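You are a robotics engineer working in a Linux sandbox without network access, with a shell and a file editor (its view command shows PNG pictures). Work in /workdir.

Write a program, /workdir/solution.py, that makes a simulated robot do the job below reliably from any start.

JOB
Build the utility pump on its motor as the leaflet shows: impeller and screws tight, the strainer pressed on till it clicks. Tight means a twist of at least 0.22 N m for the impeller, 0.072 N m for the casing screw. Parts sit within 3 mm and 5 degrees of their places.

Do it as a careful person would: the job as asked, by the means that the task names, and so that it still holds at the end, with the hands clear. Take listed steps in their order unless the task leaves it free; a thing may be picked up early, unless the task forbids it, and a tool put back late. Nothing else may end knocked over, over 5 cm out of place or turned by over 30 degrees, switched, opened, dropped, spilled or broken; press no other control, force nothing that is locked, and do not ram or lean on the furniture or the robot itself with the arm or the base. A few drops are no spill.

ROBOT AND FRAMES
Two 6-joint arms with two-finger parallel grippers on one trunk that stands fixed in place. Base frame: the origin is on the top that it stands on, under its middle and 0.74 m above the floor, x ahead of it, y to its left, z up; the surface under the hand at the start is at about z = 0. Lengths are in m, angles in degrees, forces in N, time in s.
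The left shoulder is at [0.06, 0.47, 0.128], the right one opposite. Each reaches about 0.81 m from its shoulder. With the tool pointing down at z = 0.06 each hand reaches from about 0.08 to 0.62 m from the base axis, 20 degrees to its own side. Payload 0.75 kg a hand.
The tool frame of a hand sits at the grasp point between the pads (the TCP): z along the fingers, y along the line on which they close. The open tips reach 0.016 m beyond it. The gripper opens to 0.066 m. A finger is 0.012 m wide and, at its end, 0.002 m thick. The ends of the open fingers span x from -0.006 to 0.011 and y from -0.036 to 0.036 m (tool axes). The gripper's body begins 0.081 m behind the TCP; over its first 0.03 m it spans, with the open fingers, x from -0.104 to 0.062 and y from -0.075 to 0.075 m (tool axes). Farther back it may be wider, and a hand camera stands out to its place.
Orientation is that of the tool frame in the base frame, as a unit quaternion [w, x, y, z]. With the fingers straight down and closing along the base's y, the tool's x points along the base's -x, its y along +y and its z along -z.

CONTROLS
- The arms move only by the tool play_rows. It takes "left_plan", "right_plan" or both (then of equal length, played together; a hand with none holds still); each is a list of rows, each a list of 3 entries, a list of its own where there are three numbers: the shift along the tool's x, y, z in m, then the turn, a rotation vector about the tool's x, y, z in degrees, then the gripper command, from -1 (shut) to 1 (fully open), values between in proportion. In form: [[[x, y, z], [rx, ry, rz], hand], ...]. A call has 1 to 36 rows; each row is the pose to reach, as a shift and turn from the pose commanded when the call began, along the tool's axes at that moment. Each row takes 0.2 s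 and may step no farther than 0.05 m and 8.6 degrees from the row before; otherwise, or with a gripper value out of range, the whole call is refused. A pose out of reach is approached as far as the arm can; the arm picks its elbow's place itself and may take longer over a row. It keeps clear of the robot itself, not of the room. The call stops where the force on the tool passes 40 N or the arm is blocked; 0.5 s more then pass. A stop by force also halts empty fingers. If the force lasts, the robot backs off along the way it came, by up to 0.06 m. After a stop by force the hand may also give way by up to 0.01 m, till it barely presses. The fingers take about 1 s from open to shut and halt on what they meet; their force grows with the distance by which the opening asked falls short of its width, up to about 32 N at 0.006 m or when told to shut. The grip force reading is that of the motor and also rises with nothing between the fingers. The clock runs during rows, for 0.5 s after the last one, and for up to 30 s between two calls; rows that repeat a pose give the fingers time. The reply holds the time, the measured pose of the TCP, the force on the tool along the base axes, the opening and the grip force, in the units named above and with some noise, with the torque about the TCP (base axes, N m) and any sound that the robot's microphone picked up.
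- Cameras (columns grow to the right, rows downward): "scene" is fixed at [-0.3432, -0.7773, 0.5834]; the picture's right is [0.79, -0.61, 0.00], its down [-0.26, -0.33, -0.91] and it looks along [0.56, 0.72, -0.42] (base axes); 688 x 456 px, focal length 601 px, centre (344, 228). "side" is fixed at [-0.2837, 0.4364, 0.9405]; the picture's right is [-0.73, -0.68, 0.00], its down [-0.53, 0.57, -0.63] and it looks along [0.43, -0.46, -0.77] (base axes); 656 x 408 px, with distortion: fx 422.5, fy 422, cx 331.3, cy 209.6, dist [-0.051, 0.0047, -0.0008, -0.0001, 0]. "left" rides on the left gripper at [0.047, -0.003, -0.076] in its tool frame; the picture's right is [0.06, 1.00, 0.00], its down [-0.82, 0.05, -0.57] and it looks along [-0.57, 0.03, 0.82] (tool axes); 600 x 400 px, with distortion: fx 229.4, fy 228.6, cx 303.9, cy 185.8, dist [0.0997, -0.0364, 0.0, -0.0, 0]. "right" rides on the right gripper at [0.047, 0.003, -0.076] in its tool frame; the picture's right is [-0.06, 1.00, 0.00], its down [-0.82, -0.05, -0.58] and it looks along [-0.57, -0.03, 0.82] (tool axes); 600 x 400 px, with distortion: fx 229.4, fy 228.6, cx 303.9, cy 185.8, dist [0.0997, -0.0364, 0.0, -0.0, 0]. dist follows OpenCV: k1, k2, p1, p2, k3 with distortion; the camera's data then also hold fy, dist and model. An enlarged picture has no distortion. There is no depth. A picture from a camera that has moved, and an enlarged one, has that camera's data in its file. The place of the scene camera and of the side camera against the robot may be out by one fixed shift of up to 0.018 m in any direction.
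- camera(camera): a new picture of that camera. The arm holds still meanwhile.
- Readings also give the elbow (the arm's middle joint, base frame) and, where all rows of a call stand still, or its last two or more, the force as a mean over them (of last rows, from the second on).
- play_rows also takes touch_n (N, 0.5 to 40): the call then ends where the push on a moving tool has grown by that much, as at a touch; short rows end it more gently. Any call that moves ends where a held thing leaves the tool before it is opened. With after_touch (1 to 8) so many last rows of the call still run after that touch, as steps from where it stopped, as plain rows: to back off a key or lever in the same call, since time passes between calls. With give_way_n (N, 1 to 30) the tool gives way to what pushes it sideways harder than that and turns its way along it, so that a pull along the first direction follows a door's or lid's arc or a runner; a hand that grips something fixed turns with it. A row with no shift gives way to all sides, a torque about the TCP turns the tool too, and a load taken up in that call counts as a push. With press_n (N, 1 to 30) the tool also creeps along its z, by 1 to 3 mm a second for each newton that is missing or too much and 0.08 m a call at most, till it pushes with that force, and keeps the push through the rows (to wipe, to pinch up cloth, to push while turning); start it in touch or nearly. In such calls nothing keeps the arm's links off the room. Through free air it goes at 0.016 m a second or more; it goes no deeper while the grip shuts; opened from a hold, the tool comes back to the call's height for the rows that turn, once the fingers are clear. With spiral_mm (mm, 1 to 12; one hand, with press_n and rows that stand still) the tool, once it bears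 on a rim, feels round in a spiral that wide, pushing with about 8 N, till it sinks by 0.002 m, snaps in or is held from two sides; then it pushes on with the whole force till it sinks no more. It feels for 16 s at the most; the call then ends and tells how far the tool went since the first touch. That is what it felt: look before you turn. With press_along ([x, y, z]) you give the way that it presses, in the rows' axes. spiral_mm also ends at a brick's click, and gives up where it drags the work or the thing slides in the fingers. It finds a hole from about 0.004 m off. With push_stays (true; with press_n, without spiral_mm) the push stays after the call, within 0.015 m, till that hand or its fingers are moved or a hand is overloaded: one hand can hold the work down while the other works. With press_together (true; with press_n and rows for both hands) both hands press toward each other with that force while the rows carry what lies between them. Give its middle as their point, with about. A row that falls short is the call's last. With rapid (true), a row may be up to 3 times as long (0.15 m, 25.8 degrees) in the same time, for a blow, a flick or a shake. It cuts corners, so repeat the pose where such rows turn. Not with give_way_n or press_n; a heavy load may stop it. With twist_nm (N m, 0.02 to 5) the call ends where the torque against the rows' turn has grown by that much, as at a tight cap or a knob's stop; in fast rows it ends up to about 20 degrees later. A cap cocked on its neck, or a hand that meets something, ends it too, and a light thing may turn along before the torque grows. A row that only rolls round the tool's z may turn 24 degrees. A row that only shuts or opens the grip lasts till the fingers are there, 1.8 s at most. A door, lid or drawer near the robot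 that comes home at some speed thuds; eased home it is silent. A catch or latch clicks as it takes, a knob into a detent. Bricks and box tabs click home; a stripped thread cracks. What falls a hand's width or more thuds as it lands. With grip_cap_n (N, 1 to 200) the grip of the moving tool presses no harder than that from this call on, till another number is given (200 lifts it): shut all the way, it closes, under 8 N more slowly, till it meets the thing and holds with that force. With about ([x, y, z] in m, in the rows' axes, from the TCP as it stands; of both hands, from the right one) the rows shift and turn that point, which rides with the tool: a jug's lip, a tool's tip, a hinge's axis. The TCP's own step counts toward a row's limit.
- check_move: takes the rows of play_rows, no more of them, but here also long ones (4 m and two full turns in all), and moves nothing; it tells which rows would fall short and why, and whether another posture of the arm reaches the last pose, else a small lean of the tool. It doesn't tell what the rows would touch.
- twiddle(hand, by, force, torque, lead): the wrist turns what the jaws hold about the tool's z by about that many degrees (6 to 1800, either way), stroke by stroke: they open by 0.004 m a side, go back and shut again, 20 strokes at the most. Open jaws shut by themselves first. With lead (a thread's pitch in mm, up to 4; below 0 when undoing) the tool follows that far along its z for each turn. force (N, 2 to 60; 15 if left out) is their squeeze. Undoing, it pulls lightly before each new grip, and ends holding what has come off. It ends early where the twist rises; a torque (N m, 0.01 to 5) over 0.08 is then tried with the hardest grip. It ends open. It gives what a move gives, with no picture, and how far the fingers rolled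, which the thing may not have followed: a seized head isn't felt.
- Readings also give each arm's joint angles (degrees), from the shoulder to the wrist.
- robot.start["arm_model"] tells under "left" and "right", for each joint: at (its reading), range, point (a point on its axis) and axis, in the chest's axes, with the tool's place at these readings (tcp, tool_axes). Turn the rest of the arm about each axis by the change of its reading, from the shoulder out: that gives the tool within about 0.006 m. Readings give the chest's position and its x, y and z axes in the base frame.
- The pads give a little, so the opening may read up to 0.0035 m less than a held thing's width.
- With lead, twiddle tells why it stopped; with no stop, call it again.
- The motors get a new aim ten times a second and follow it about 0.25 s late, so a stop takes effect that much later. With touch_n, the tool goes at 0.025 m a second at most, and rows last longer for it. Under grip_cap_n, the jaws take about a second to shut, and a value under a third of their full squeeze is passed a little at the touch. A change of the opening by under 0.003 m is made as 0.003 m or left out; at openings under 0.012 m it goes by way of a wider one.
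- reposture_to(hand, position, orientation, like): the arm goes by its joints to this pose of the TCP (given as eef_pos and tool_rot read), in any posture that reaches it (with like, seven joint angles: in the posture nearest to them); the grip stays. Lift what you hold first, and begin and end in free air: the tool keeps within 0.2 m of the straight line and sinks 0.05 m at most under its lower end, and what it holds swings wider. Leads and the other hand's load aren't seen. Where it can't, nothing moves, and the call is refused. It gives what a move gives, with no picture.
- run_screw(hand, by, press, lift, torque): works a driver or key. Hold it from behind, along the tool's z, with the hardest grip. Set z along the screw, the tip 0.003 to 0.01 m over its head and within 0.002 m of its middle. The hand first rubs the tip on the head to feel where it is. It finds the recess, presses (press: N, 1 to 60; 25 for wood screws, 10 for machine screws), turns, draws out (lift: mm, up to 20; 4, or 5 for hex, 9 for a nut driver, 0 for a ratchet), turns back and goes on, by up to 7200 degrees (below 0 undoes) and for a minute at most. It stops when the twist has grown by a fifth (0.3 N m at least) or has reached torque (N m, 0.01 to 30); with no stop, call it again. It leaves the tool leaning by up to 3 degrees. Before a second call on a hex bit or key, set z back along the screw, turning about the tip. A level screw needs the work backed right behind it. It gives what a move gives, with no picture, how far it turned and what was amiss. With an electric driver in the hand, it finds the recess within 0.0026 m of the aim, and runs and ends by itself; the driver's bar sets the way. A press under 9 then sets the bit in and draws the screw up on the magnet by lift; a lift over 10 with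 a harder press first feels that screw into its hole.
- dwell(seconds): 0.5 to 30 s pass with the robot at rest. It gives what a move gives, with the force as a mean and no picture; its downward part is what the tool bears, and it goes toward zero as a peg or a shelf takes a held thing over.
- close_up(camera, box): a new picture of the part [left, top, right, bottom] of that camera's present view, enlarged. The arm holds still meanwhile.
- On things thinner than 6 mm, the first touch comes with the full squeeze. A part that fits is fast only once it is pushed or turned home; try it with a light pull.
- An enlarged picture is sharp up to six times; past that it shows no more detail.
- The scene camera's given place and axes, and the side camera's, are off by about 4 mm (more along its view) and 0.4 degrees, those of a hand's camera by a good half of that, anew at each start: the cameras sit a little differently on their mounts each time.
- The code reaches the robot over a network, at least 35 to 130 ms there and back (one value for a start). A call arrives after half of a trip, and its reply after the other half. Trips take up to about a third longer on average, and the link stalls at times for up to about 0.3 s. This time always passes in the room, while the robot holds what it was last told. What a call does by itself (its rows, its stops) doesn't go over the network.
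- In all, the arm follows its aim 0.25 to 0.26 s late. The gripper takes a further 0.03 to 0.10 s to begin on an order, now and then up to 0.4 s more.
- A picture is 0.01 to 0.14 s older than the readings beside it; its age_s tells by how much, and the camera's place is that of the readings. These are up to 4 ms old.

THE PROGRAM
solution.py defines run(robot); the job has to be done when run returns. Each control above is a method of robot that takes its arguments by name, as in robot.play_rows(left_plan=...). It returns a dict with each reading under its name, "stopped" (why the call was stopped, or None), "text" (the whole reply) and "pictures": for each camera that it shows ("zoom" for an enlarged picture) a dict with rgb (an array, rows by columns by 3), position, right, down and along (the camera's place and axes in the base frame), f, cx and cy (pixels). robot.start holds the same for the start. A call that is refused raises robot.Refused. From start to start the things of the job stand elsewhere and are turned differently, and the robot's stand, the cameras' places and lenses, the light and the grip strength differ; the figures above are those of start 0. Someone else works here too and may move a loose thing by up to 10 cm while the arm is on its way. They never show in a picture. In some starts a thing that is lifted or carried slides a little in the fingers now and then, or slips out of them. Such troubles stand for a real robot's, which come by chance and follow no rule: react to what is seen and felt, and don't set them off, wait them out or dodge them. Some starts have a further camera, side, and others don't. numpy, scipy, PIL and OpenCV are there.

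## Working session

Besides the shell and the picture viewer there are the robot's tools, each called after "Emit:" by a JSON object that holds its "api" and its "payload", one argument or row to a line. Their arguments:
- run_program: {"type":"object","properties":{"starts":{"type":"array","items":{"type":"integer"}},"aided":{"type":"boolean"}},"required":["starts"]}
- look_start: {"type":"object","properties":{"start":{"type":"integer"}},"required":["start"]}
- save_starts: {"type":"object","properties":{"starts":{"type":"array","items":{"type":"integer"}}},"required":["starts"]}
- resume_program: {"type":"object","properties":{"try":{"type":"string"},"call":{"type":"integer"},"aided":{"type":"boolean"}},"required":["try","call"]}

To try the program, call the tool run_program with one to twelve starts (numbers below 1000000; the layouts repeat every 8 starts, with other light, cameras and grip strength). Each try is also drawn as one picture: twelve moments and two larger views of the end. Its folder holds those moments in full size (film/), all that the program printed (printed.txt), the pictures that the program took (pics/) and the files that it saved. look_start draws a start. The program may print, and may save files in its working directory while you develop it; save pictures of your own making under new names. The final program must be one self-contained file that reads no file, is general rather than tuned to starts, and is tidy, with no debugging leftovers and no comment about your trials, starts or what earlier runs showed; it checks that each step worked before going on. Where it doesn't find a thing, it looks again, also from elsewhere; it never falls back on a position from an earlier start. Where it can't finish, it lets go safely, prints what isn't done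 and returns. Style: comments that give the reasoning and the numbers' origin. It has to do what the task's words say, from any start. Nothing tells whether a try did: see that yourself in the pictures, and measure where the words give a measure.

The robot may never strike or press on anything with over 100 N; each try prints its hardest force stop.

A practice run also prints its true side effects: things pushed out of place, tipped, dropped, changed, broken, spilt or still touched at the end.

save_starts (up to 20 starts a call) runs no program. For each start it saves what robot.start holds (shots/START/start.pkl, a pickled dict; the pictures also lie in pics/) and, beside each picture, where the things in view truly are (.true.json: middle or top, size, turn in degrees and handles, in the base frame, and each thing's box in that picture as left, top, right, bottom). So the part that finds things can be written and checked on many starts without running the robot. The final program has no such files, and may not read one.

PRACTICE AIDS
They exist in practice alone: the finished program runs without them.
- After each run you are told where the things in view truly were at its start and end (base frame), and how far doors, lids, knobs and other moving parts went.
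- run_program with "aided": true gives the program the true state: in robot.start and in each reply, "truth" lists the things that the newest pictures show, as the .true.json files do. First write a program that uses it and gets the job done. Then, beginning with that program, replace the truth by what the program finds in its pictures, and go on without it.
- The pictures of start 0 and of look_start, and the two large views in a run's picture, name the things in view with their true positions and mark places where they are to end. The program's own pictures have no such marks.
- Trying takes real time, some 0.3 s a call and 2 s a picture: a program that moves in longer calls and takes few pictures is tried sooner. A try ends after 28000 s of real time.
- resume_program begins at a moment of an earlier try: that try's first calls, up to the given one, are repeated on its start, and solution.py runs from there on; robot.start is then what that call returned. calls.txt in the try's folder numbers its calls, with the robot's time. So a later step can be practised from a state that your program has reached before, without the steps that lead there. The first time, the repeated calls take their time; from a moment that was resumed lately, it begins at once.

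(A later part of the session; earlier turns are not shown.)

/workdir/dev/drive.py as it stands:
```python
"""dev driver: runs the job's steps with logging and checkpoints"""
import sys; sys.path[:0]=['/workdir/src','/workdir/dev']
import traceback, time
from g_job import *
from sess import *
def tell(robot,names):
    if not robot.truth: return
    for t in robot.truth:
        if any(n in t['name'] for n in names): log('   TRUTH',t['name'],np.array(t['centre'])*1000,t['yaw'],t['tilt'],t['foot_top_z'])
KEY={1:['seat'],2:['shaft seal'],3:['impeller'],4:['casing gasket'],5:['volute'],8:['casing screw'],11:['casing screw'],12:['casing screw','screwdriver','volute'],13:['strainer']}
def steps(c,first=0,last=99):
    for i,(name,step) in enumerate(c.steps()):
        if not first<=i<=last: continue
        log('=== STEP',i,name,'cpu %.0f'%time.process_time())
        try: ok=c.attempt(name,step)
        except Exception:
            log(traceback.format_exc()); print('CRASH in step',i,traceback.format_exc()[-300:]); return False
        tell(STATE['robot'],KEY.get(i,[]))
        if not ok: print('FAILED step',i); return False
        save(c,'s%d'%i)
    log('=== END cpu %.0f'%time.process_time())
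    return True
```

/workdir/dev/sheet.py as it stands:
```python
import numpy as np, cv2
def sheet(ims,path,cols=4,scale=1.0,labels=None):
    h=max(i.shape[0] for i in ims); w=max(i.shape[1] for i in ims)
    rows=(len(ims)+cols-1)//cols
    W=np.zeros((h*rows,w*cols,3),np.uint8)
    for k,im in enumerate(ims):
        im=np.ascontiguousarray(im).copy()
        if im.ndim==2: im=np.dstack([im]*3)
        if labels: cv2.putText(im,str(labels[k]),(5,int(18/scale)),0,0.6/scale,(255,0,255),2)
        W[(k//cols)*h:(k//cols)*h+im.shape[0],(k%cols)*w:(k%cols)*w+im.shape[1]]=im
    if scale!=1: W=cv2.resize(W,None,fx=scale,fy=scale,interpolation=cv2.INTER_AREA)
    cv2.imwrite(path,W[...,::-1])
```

```bash
cd /workdir; grep -h check_move runs/046_start31/log.txt | cut -c1-330 | tail -3; echo; grep -h check_move runs/046_start24/log.txt | cut -c1-300 | tail -2;  echo; grep -h check_move runs/046_start29/log.txt | cut -c1-300 | tail -2; echo; grep -h check_move runs/046_start27/log.txt | cut -c1-300 | tail -2; for s in 24 25 26 27 28 29 30 31; do grep -h -e 'on motor sea' -e 'on motor sha' -e 'held seal' runs/046_start$s/log.txt | cut -c1-100 | tail -3; done; cat dev/ss.py
```

```text
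[235 216s] check_move ['left hand would fall short: row 15, 16, 17, 18, 19, 20, 21, 22, 23, 24, 25, 26, 27 (row 15: joint 6 at its end (1 is at the shoulder); short by 0.002 m and 138.0 degrees; another posture of the arm reaches the last pose)']
[236 216s] check_move ['left hand would fall short: row 15, 16, 17, 18, 19, 20, 21, 22, 23, 24, 25, 26 (row 15: joint 6 at its end (1 is at the shoulder); short by 0.001 m and 133.0 degrees; another posture of the arm reaches the last pose)']
[237 216s] check_move ['left hand would fall short: row 14, 15, 16, 17, 18, 19, 20, 21, 22, 23, 24, 25, 26 (row 14: joint 6 at its end (1 is at the shoulder); short by 0.003 m and 143.0 degrees; another posture of the arm reaches the last pose)']



[365 333s] check_move ['left hand would fall short: row 27, 28, 29, 30, 31, 32, 33, 34 (row 27: joint 6 at its end (1 is at the shoulder); short by 0.003 m and 61.0 degrees; another posture of the arm reaches the last pose)']
[366 333s] check_move ['left hand would fall short: row 27, 28, 29, 30, 31, 32, 33, 34, 35 (row 27: joint 6 at its end (1 is at the shoulder); short by 0.005 m and 71.0 degrees; another posture of the arm reaches the last pose)']
[165 159s] held seal seat 0.57 [ 2.65  0.06 20.45] [-1.94 -0.65] open 20.9
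[180 177s] on motor seal seat 0.48 [-0.16 -0.03  0.28] [-2.18 -0.64 -0.06] high 0.7
[217 224s] on motor shaft seal 0.47 [-0.67  0.01  1.01] [-4.87 -0.01  0.05] high 1.8
[127 109s] held seal seat 0.60 [ 3.93  0.11 20.85] [-2.15 -0.12] open 21.1
[142 126s] on motor seal seat 0.47 [-0.08  0.44  1.11] [-0.9  -3.18 -0.  ] high 1.7
[173 161s] on motor shaft seal 0.45 [-0.2  -0.42 -0.59] [-3.31 -0.08 -0.02] high -0.0
[361 363s] on motor seal seat 0.46 [0.17 0.63 0.55] [-1.35 -1.36 -0.07] high 0.9
[391 397s] on motor shaft seal 0.47 [-0.43  0.01  1.86] [-7.01 -0.23  0.01] high 3.0
[405 414s] on motor shaft seal 0.49 [-0.55  0.46  1.3 ] [-4.66  0.72  0.1 ] high 2.1
[166 155s] held seal seat 0.59 [ 1.09  0.01 21.02] [-1.75  0.04] open 21.1
[184 177s] on motor seal seat 0.42 [ 0.14 -0.99 -0.27] [-6.66 -1.29  0.01] high 1.0
[217 218s] on motor shaft seal 0.45 [-0.43  0.4  -2.86] [-2.83  0.03 -0.15] high -2.4
[160 147s] held seal seat 0.51 [ 2.15  0.06 20.98] [-1.99 -0.28] open 21.2
[175 165s] on motor seal seat 0.38 [-0.35  1.15  1.48] [-0.28 -0.72 -0.04] high 1.6
[205 201s] on motor shaft seal 0.42 [-0.41 -0.57  0.35] [-7.35 -0.58  0.08] high 1.6
[102 96s] held seal seat 0.59 [ 2.52 -0.01 19.78] [-9.79  0.12] open 20.8
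[107 102s] held seal seat 0.52 [ 2.54 -0.02 19.69] [-9.65  0.07] open 20.8
[122 119s] on motor seal seat 0.49 [-0.11 -0.48  0.41] [-4.98  0.59  0.  ] high 1.4
[150 126s] held seal seat 0.55 [ 2.46  0.08 20.41] [ 0.25 -0.17] open 20.9
[163 140s] on motor seal seat 0.38 [-0.46  1.08  0.48] [ 1.91  0.98 -0.02] high 0.9
[207 191s] on motor shaft seal 0.43 [-0.11 -0.46 -2.15] [0.15 1.32 1.98] high -1.9
[127 114s] held seal seat 0.56 [ 3.37  0.06 20.37] [-2.07 -0.14] open 21.0
[141 130s] on motor seal seat 0.38 [-1.13 -0.34 -0.77] [-2.57  7.45  0.03] high 0.7
[179 174s] on motor shaft seal 0.45 [-0.38  0.01  1.06] [-6.33  0.1   0.05] high 2.1
import sys,glob,cv2; sys.path[:0]=['/workdir/dev']
from sheet import sheet
# ss.py run first last [cols] [scale]
run=glob.glob('/workdir/runs/%s*'%sys.argv[1])[0]; a,b=int(sys.argv[2]),int(sys.argv[3])
fs=[f for f in sorted(glob.glob(run+'/seen/*.jpg')) if a<=int(f.split('/')[-1][:4])<=b]
cols=int(sys.argv[4]) if len(sys.argv)>4 else 3; sc=float(sys.argv[5]) if len(sys.argv)>5 else 1
print(len(fs)); sheet([cv2.imread(f)[...,::-1] for f in fs[:24]],'/workdir/v/a.png',cols,sc)
```

```bash
cd /workdir; wc -l src/*.py dev/drive.py; cat src/c_arm.py
```

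```text
    81 src/a_geom.py
    35 src/a_log.py
   289 src/b_vision.py
   469 src/c_arm.py
   142 src/d_parts.py
   281 src/e_cell.py
   326 src/f_hands.py
   370 src/g_job.py
    22 dev/drive.py
  2015 total
from b_vision import *  # BUILD-DROP


class Trouble(Exception):
    """A step has not worked, in a way that the caller may be able to put right."""


# ---------------------------------------------------------------------------------------
# Kinematics and calibration
# ---------------------------------------------------------------------------------------

LIVE = [0, 1, 3, 4, 5, 6]  # an arm lists seven joints, but the third has no range
OPENING = 66 * MM
# The next three were measured by comparing the joints' aims with their readings.
FRICTION = np.radians([0.3, 1.2, 0.75, 0.3, 0.4, 0.6])  # how far an aim moves before its joint turns back
SAG = np.radians([0, -3.1, 0, 0, 0, 0])  # per metre that the hand is out from the shoulder
GIVE = np.radians([0.75, 0.185, 0.185, 1.5, 1.5, 1.5])  # per N m
RUN_UP = np.radians([0.9, 1.3, 0.9, 0.7, 1.1, 1.0])  # a little over each joint's friction band
ROLL = np.eye(6)[5]
TIPS = 16 * MM  # how far the finger tips reach beyond the TCP


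def hand_pose(position, heading, lean=0.0):
    """Fingers down, leaning forward toward `heading`, which is the way the camera looks."""
    down = np.diag([-1.0, 1.0, -1.0]) @ spin([0, -np.radians(lean), 0])
    return pose(turn_z(heading)[:3, :3] @ down, position)


class Chain:
    """An arm's kinematics, from the robot's own model. Joint angles are in radians."""

    def __init__(self, start, name):
        model = start["arm_model"][name]
        chest = pose(np.array(start["chest axes"]).T, start["chest position"])
        self.rest = np.radians(model["at"])[LIVE]
        self.limits = np.radians(model["range"])[LIVE]
        self.points = carry(chest, np.array(model["point"])[LIVE])
        self.axes = unit(np.array(model["axis"])[LIVE] @ chest[:3, :3].T)
        axes = Rotation.from_matrix(np.array(model["tool_axes"]).T).as_matrix()
        self.tool = chest @ pose(axes, model["tcp"])
        self.shoulder = self.points[1]

    def walk(self, joints):
        """The tool's pose, and how each joint moves it along and about its own axes."""
        frame, points, axes = np.eye(4), [], []
        for point, axis, angle in zip(self.points, self.axes, joints - self.rest):
            points.append(carry(frame, point))
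            axes.append(frame[:3, :3] @ axis)
            turn = spin(axis * angle)
            frame = frame @ pose(turn, point - turn @ point)
        frame = frame @ self.tool
        sweeps = np.cross(axes, frame[:3, 3] - np.array(points))
        return frame, np.vstack([(sweeps @ frame[:3, :3]).T, (axes @ frame[:3, :3]).T])

    def forward(self, joints):
        return self.walk(joints)[0]

    def solve(self, goal, joints=None):
        """Joint angles for a pose, near the given ones or else elbow up; None if too far."""
        if joints is None:
            swung = bearing(goal[:3, 3] - self.shoulder) - bearing(self.tool[:3, 3] - self.shoulder)
            joints = self.rest + np.radians([wrap(swung) * self.axes[0, 2], 0, 0, 0, 0, 0])
            frame, moves = self.walk(joints)
            joints[5] += np.radians(bearing(goal[:3, 0] @ frame[:3, :3])) * moves[5, 5]
            joints[5] = wrap(joints[5], 2 * np.pi)
        for _ in range(20):
            frame, moves = self.walk(joints)
            miss = gap(frame, goal)
            if np.abs(miss).max() < 1e-6:
                return joints
            step = np.linalg.solve(moves.T @ moves + 1e-6 * np.eye(6), moves.T @ miss)
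            joints = joints + step * min(1, 0.4 / np.abs(step).max())
        return None

    def room(self, joints):
        """Degrees left to the nearest joint limit. The elbow is straight at 11 degrees.
        Near there its friction reads as a force that stops the arm, so 28 counts as its limit."""
        if joints is None:
            return -180.0
        left = np.degrees(np.r_[joints - self.limits[:, 0], self.limits[:, 1] - joints])
        return float(min(left.min(), np.degrees(joints[2]) - 28))


class Calibration:
    """A Kalman filter for what the readings leave out.

    Each arm has 18 errors: its base (6), its joints' zeros (6) and its camera's mount (6).
    The last four values are the motor's place and turn. The motor is fixed and upright, so
    every picture of it is a measurement, and both arms come to share one frame.
    """

    def __init__(self):
        # The spreads are those that the robot's description gives for these errors.
        arm = np.r_[[4 * MM] * 3, np.radians([0.5] * 3), np.radians([1, 1.5, 1.5, 3, 3, 4]),
                    2 * MM, 2 * MM, 4 * MM, np.radians([0.3] * 3)]
        self.values = np.zeros(40)
        self.doubt = np.diag(np.r_[arm, arm, 1.0, 1.0, 1e-6, 1.0] ** 2)

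    def motor(self, values=None):
        x, y, z, turn = (self.values if values is None else values)[36:]
        return pose(spin(UP * turn), (x, y, z))

    def place_motor(self, place):
        self.values[36:] = *place[:3, 3], np.radians(bearing(place[:3, 0]))
        self.doubt[36:], self.doubt[:, 36:] = 0, 0
        self.doubt[36:, 36:] = np.diag([0.02, 0.02, 1e-6, 0.1]) ** 2

    def loosen(self, first, degrees):
        """Lets an arm's joint zeros drift, as they do with posture and load."""
        joints = np.arange(first + 6, first + 12)
        self.doubt[joints, joints] += np.radians(degrees) ** 2

    def update(self, predict, seen, first, floor):
        """Takes in a fit that `predict(values)` should have foreseen, unless it is so far
        off that it must be a false one. `floor` is the error that no fit gets below."""
        noise = np.linalg.inv(seen.weight) + np.diag(floor ** 2)
        values = self.values
        for _ in range(3):
            foreseen = predict(values)
            slopes = np.zeros((6, 40))
            for index in (*range(first, first + 18), 36, 37, 39):
                slopes[:, index] = gap(foreseen, predict(values + 1e-5 * np.eye(40)[index])) / 1e-5
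            surprise = gap(foreseen, seen.place) + slopes @ (values - self.values)
            scatter = np.linalg.inv(slopes @ self.doubt @ slopes.T + noise)
            gain = self.doubt @ slopes.T @ scatter
            values = self.values + gain @ surprise
        log("calibration", first, "surprise %.1f" % (surprise @ scatter @ surprise), surprise[:3] / MM, np.degrees(surprise[3:]))  # BUILD-DROP
        if surprise @ scatter @ surprise > 60:
            return False
        self.values, self.doubt = values, self.doubt - gain @ slopes @ self.doubt
        return True


# ---------------------------------------------------------------------------------------
< truncated lines 197-241 >
...rray(reply.get(self.name + "_mean force", reply[self.name + "_ft_force"]))
        self.twist = float(-np.array(reply[self.name + "_torque"]) @ read[:3, 2])  # against a clockwise turn
        self.torque = np.array(reply[self.name + "_torque"])  # BUILD-DROP

    def errors(self, values=None):
        own = (self.calibration.values if values is None else values)[self.first:self.first + 18]
        base = nudge(shift(*self.chain.shoulder), own[:6]) @ shift(*-self.chain.shoulder)
        return base, own[6:12], nudge(self.given_mount, own[12:])

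    def tool_at(self, joints, values=None):
        base, zeros, _ = self.errors(values)
        return base @ self.chain.forward(joints + zeros)

    def camera_at(self, joints, values=None):
        return self.tool_at(joints, values) @ self.errors(values)[2]

    @property
    def tool(self):
        return self.tool_at(self.joints)

    @property
    def mount(self):
        return self.errors()[2]

    def joints_for(self, goal, near=None):
        base, zeros, _ = self.errors()
        solved = self.chain.solve(inverse(base) @ goal, None if near is None else near + zeros)
        return None if solved is None else solved - zeros

    def room(self, goal):
        return self.chain.room(self.joints_for(goal))

    def inward(self, place):
        return unit((self.chain.shoulder - place[:3, 3]) * (1, 1, 0))

    def outward(self, point):
        """The heading from the shoulder to a point, at which the wrist isn't rolled."""
        return bearing(point - self.chain.shoulder)

    def within_reach(self, goal):
        """A waypoint, drawn in toward the shoulder as far as the arm needs."""
        for drawn in np.arange(0, 0.2, 0.01):
            nearer = shift(*self.inward(goal) * drawn) @ goal
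            if self.room(nearer) > 3:
                return nearer
        return goal

    # ----- what to aim at

    def shifting(self, joints, step):
        """The joints' change that shifts the tool by a step, to first order."""
        frame, moves = self.chain.walk(joints + self.errors()[1])
        return np.linalg.solve(moves, np.r_[step @ frame[:3, :3], 0, 0, 0])

    def run_up(self, joints):
        """The last of each joint's way in a landing: 12 mm down, and enough to take up its friction."""
        sinking = self.shifting(joints, -12 * MM * UP)
        return np.where(sinking < np.radians(-0.1), -1, 1) * np.maximum(np.abs(sinking), RUN_UP)

    def lead(self, joints, moving=None):
        """How far the aim has to be ahead of the joints, against their sag and, if they are
        `moving` by a step (as in a landing, if none is given), their friction."""
        moving = self.run_up(joints) if moving is None else moving
        out = np.linalg.norm((self.chain.forward(joints)[:3, 3] - self.chain.shoulder)[:2])
        return self.trim + SAG * out + FRICTION / 2 * np.clip(moving / np.radians(0.25), -1, 1)

    def strain(self, joints, force, point):
        """How much farther it has to be ahead for a point of the hand to exert a force."""
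        frame, moves = self.chain.walk(joints + self.errors()[1])
        own = force @ frame[:3, :3]
        return GIVE * (moves.T @ np.r_[own, np.cross(point, own)])

    # ----- moving

    def rows(self, aims, grip):
        start = self.chain.forward(self.aim)
        steps = [gap(start, self.chain.forward(aim)) for aim in aims]
        return [[step[:3].tolist(), np.degrees(step[3:]).tolist(), grip] for step in steps]

    def play(self, aims, opening=None, **options):
        """Runs through a list of aims, with more rows put in wherever a step is too long.
        Tells whether it got to the end without a stop."""
        if opening is not None:
            self.grip = float(np.clip(2 * opening / OPENING - 1, -1, 1))
        path, last = [], self.aim
        for aim in aims:
            step = gap(self.chain.forward(last), self.chain.forward(aim))
            most = 23.5 if np.array_equal(aim[:5], last[:5]) else 7.8  # a pure roll may be faster
            count = int(max(np.linalg.norm(step[:3]) / 0.042, np.degrees(np.linalg.norm(step[3:])) / most)) + 1
            path += [last + (aim - last) * (i + 1) / count for i in range(count)]
            last = aim
        for first in range(0, len(path), 36):
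            piece = path[first:first + 36]
            try:
                self.note(self.robot.play_rows(**{self.name + "_plan": self.rows(piece, self.grip)}, **options))
            except self.robot.Refused as refusal:
                raise Trouble(f"a move of the {self.name} arm was refused: {refusal}")
            self.aim = piece[-1]
            self.clicked = self.clicked or "click" in self.reply["text"]
            keep_move(self, piece)  # BUILD-DROP
            if self.reply["stopped"] or np.abs(self.aim - self.joints).max() > np.radians(8):
                log("STOPPED", np.degrees(self.aim - self.joints), self.force)  # BUILD-DROP
                # After a stop, or a pose that it could not reach, the robot aims where it is.
                self.aim, self.adrift = self.joints.copy(), True
                return False
        return True

    def must_play(self, aims, opening=None):
        if not self.play(aims, opening):
            raise Trouble(f"the {self.name} arm was stopped on its way")

    def anchor(self):
        """Sets the robot's aim to a known one that holds the hand where it is."""
        self.trim = np.zeros(6)
        aim = self.joints + self.lead(self.joints, 0.0)
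        place = self.chain.forward(aim)
        x, y, z, w = Rotation.from_matrix(place[:3, :3]).as_quat()
        try:
            self.note(self.robot.reposture_to(
                hand=self.name, position=place[:3, 3].tolist(), orientation=[w, x, y, z],
                like=list(self.reply[self.name + "_joint angles"])))
        except self.robot.Refused:
            log("anchor refused")  # BUILD-DROP
            return  # landings will trim the difference away
        self.aim, self.adrift = (self.joints.copy(), True) if self.reply["stopped"] else (aim, False)

    def would_reach(self, path):
        """Asks the robot whether it would meet itself, or its mast, along a path."""
        picked = path[::-1][::len(path) // 36 + 1][::-1]
        rows = self.rows([joints + self.lead(joints, 0.0) for joints in picked], self.grip)
        try:
            return "fall short" not in self.robot.check_move(**{self.name + "_plan": rows})["text"]
        except self.robot.Refused:
            return False

    def line(self, goal, start):
        """Joint angles along the straight way to a pose, or None if that leaves the reach."""
        end = self.joints_for(goal)
        if self.chain.room(end) < 0:
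            return None
        origin, path = self.tool_at(start)[:3, 3], []
        count = int(max(np.linalg.norm(goal[:3, 3] - origin) / 0.036, np.degrees(abs(end - start)[5]) / 14,
                        np.degrees(np.linalg.norm(gap(self.tool_at(start), goal)[3:])) / 7)) + 1
        for share in np.arange(1, count + 1) / count:
            between = start + (end - start) * share
            here = pose(self.tool_at(between)[:3, :3], origin + (goal[:3, 3] - origin) * share)
            path.append(self.joints_for(here, between))
            if self.chain.room(path[-1]) < min(-4, self.chain.room(start) - 2):
                return None
        return path

    def follow(self, path, opening=None):
        """Goes through a list of joint angles, to within some millimetres."""
        steps = np.diff([self.joints] + path, axis=0)
        aims = [joints + self.lead(joints, step) for joints, step in zip(path, steps)]
        self.must_play(aims + aims[-1:], opening)

    def land(self, goal, point=(0, 0, 0), within=0.5 * MM):
        """Brings a point of the hand over its place in `goal` despite the joints' friction.

        Friction holds each joint up to 0.6 degrees short of its aim, but alike each time
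        if it comes from the same side. So the hand comes in from above, the way it will go
        on, and does so again with the aim moved by what it missed.
        """
        joints = self.joints_for(goal)
        if self.chain.room(joints) < 0:
            raise Trouble(f"the {self.name} arm can't reach {goal[:3, 3].round(2)}")
        run_up = self.run_up(joints)
        # The robot re-solves its joints only for a change of about 1 mm; a roll forces it to.
        roll = ROLL * np.radians(3)
        for attempt in range(6):
            aim = joints + self.lead(joints)
            self.must_play([aim - run_up * a - roll * b for a, b in
                            ((1, 1), (1, 1), (0.35, 0.75), (0.17, 0.5), (0.06, 0.25), (0, 0))])
            miss = carry(self.tool, point) - carry(goal, point)
            turn = np.degrees(np.linalg.norm(gap(goal, self.tool)[3:]))
            log("  land", miss / MM, "%.2f" % turn, np.degrees(self.trim), self.force)  # BUILD-DROP
            if np.hypot(*miss[:2]) < within * (1 + 0.15 * attempt) and abs(miss[2]) < max(1.5 * MM, within) and turn < 0.8:
                return
            self.trim = self.trim + (joints - self.joints) * (1.0 if np.linalg.norm(miss) > 1.5 * MM else 0.6)
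            if np.abs(self.trim).max() > np.radians(3.5):  # more than sag and friction explain
                self.adrift = True
                raise Trouble(f"something holds the {self.name} hand back")

    def sink(self, depth, pace=3 * MM, **options):
        """Moves the aim straight down (or up) from where it is."""
        count = int(abs(depth) / pace) + 1
        aims = [self.aim]
        for _ in range(count):
            aims.append(aims[-1] + self.shifting(self.joints + aims[-1] - self.aim, -UP * depth / count))
        return self.play(aims[1:], **options)

    def sink_to(self, height, point=(0, 0, 0)):
        """Lowers a point of the hand to a height, step by step, and tells how far it stays
        short. The arm gives 1 mm per newton, so a hand that lags by 4 mm has met something."""
        expected = carry(self.tool, point)[2]
        for _ in range(12):
            left = carry(self.tool, point)[2] - height
            if left < 0.7 * MM or left + height - expected > 4 * MM:
                break
            step = left if left < 3 * MM else min(left - 1.5 * MM, 11 * MM)
            expected -= step
            if not self.sink(step, 4 * MM):
                break
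        return carry(self.tool, point)[2] - height

    def rise(self, height, pace=12 * MM):
        """Goes straight up, as far as it can. The first row takes off any strain and takes
        up the joints' friction; left to itself, the hand would swerve by some 5 mm."""
        path = [self.joints]
        count = int(height / pace) + 1
        for _ in range(count):
            step = self.shifting(path[-1], UP * height / count)
            if self.chain.room(path[-1] + step) < min(0, self.chain.room(path[-1])):
                # At the end of its reach the hand can only rise by coming in as well.
                step = self.shifting(path[-1], (UP + self.inward(self.tool)) * height / count)
            path.append(path[-1] + step)
        return self.play([joints + self.lead(joints, self.shifting(joints, 10 * MM * UP)) for joints in path])

    def glide(self, aim, rows, **options):
        """Changes the aim evenly over some rows, and gives the joints time to follow."""
        return self.play([self.aim + (aim - self.aim) * min(1, (i + 1) / rows) for i in range(rows + 1)], **options)

    def centre(self, target, point, within):
        """Edges a point of the hand to a target, where there is no room for a landing."""
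        for _ in range(5):
            miss = target - carry(self.tool, point)
            if np.all(np.abs(miss) < within):
                break
            aim = self.aim + self.shifting(self.joints, miss)
            self.must_play([aim + ROLL * np.radians(3.5), aim, aim])

    @property
    def rolled(self):
        """How far the wrist is turned clockwise, as seen from above."""
        return float(np.degrees(self.aim @ self.clockwise))

    def roll_to(self, degrees, pace=23.0, opening=None, **options):
        """Rolls the wrist, by `pace` degrees a row, after the fingers have moved."""
        turn = self.clockwise * np.radians(degrees - self.rolled)
        count = int(abs(degrees - self.rolled) / pace) + 1
        shares = np.arange(1 if opening is None else 0, count + 1) / count
        return self.play([self.aim + turn * share for share in shares], opening, **options)

    def open_to(self, opening):
        self.play([self.aim] * 2, opening)

    def shut(self, force=200):
        self.play([self.aim] * 2, 0.0, grip_cap_n=force)

    def hold_still(self):
        """After a fast move the arm swings for another 0.3 s."""
        self.play([self.aim])

    # ----- looking

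    def view(self, target, distance, heading, lean):
        """The hand's pose from which the camera sees a point past the finger tips: these
        are 8 degrees from the camera's axis, and the point is put at 17."""
        result = hand_pose((0, 0, 0), heading, lean)
        sight = result[:3, :3] @ self.mount[:3, :3] @ spin([np.radians(17), 0, 0])[:, 2]
        result[:3, 3] = target - sight * distance - result[:3, :3] @ self.mount[:3, 3]
        return result

    def snap(self, target=None, size=None):
        """An enlarged picture that takes in `size` metres round a point, or the whole view."""
        height, width = np.shape(self.lens["rgb"])[:2]
        box = [0, 0, width, height]
        if target is not None:
            here = carry(inverse(self.camera_at(self.joints)), target)
            flat = here[:2] / max(here[2], 0.02)
            k1, k2 = self.lens.get("dist", (0, 0))[:2]
            bent = flat * (1 + k1 * min(flat @ flat, 2) + k2 * min(flat @ flat, 2) ** 2)
            half = np.array([1.5, 1]) * np.clip(self.lens["f"] * size / 2 / max(here[2], 0.02), height / 12, height / 2)
            middle = np.clip((self.lens["cx"], self.lens["cy"]) + self.lens["f"] * bent, half, (width, height) - half)
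            box = np.rint(np.r_[middle - half, middle + half]).astype(int).tolist()
        picture = Picture(self.robot.close_up(camera=self.name, box=box)["pictures"]["zoom"])
        picture.joints = self.joints  # BUILD-DROP
        picture.frame = self.camera_at(self.joints)
        self.mask_fingers(picture)
        keep_picture(self, picture)  # BUILD-DROP
        return picture

    def mask_fingers(self, picture):
        picture.masked[:] = 0
        for side in (1, -1):
            corners = (FINGER_COVER * MM + (0, self.opening / 2, 0)) * (1, side, 1)
            pixels = picture.pixel(carry(inverse(self.mount), corners))
            cv2.fillPoly(picture.masked, [np.rint(pixels).astype(np.int32)], 1)
        margin = 2 * int(2 + picture.f / 200) + 1
        picture.masked = cv2.dilate(picture.masked, np.ones((margin, margin), np.uint8))
```

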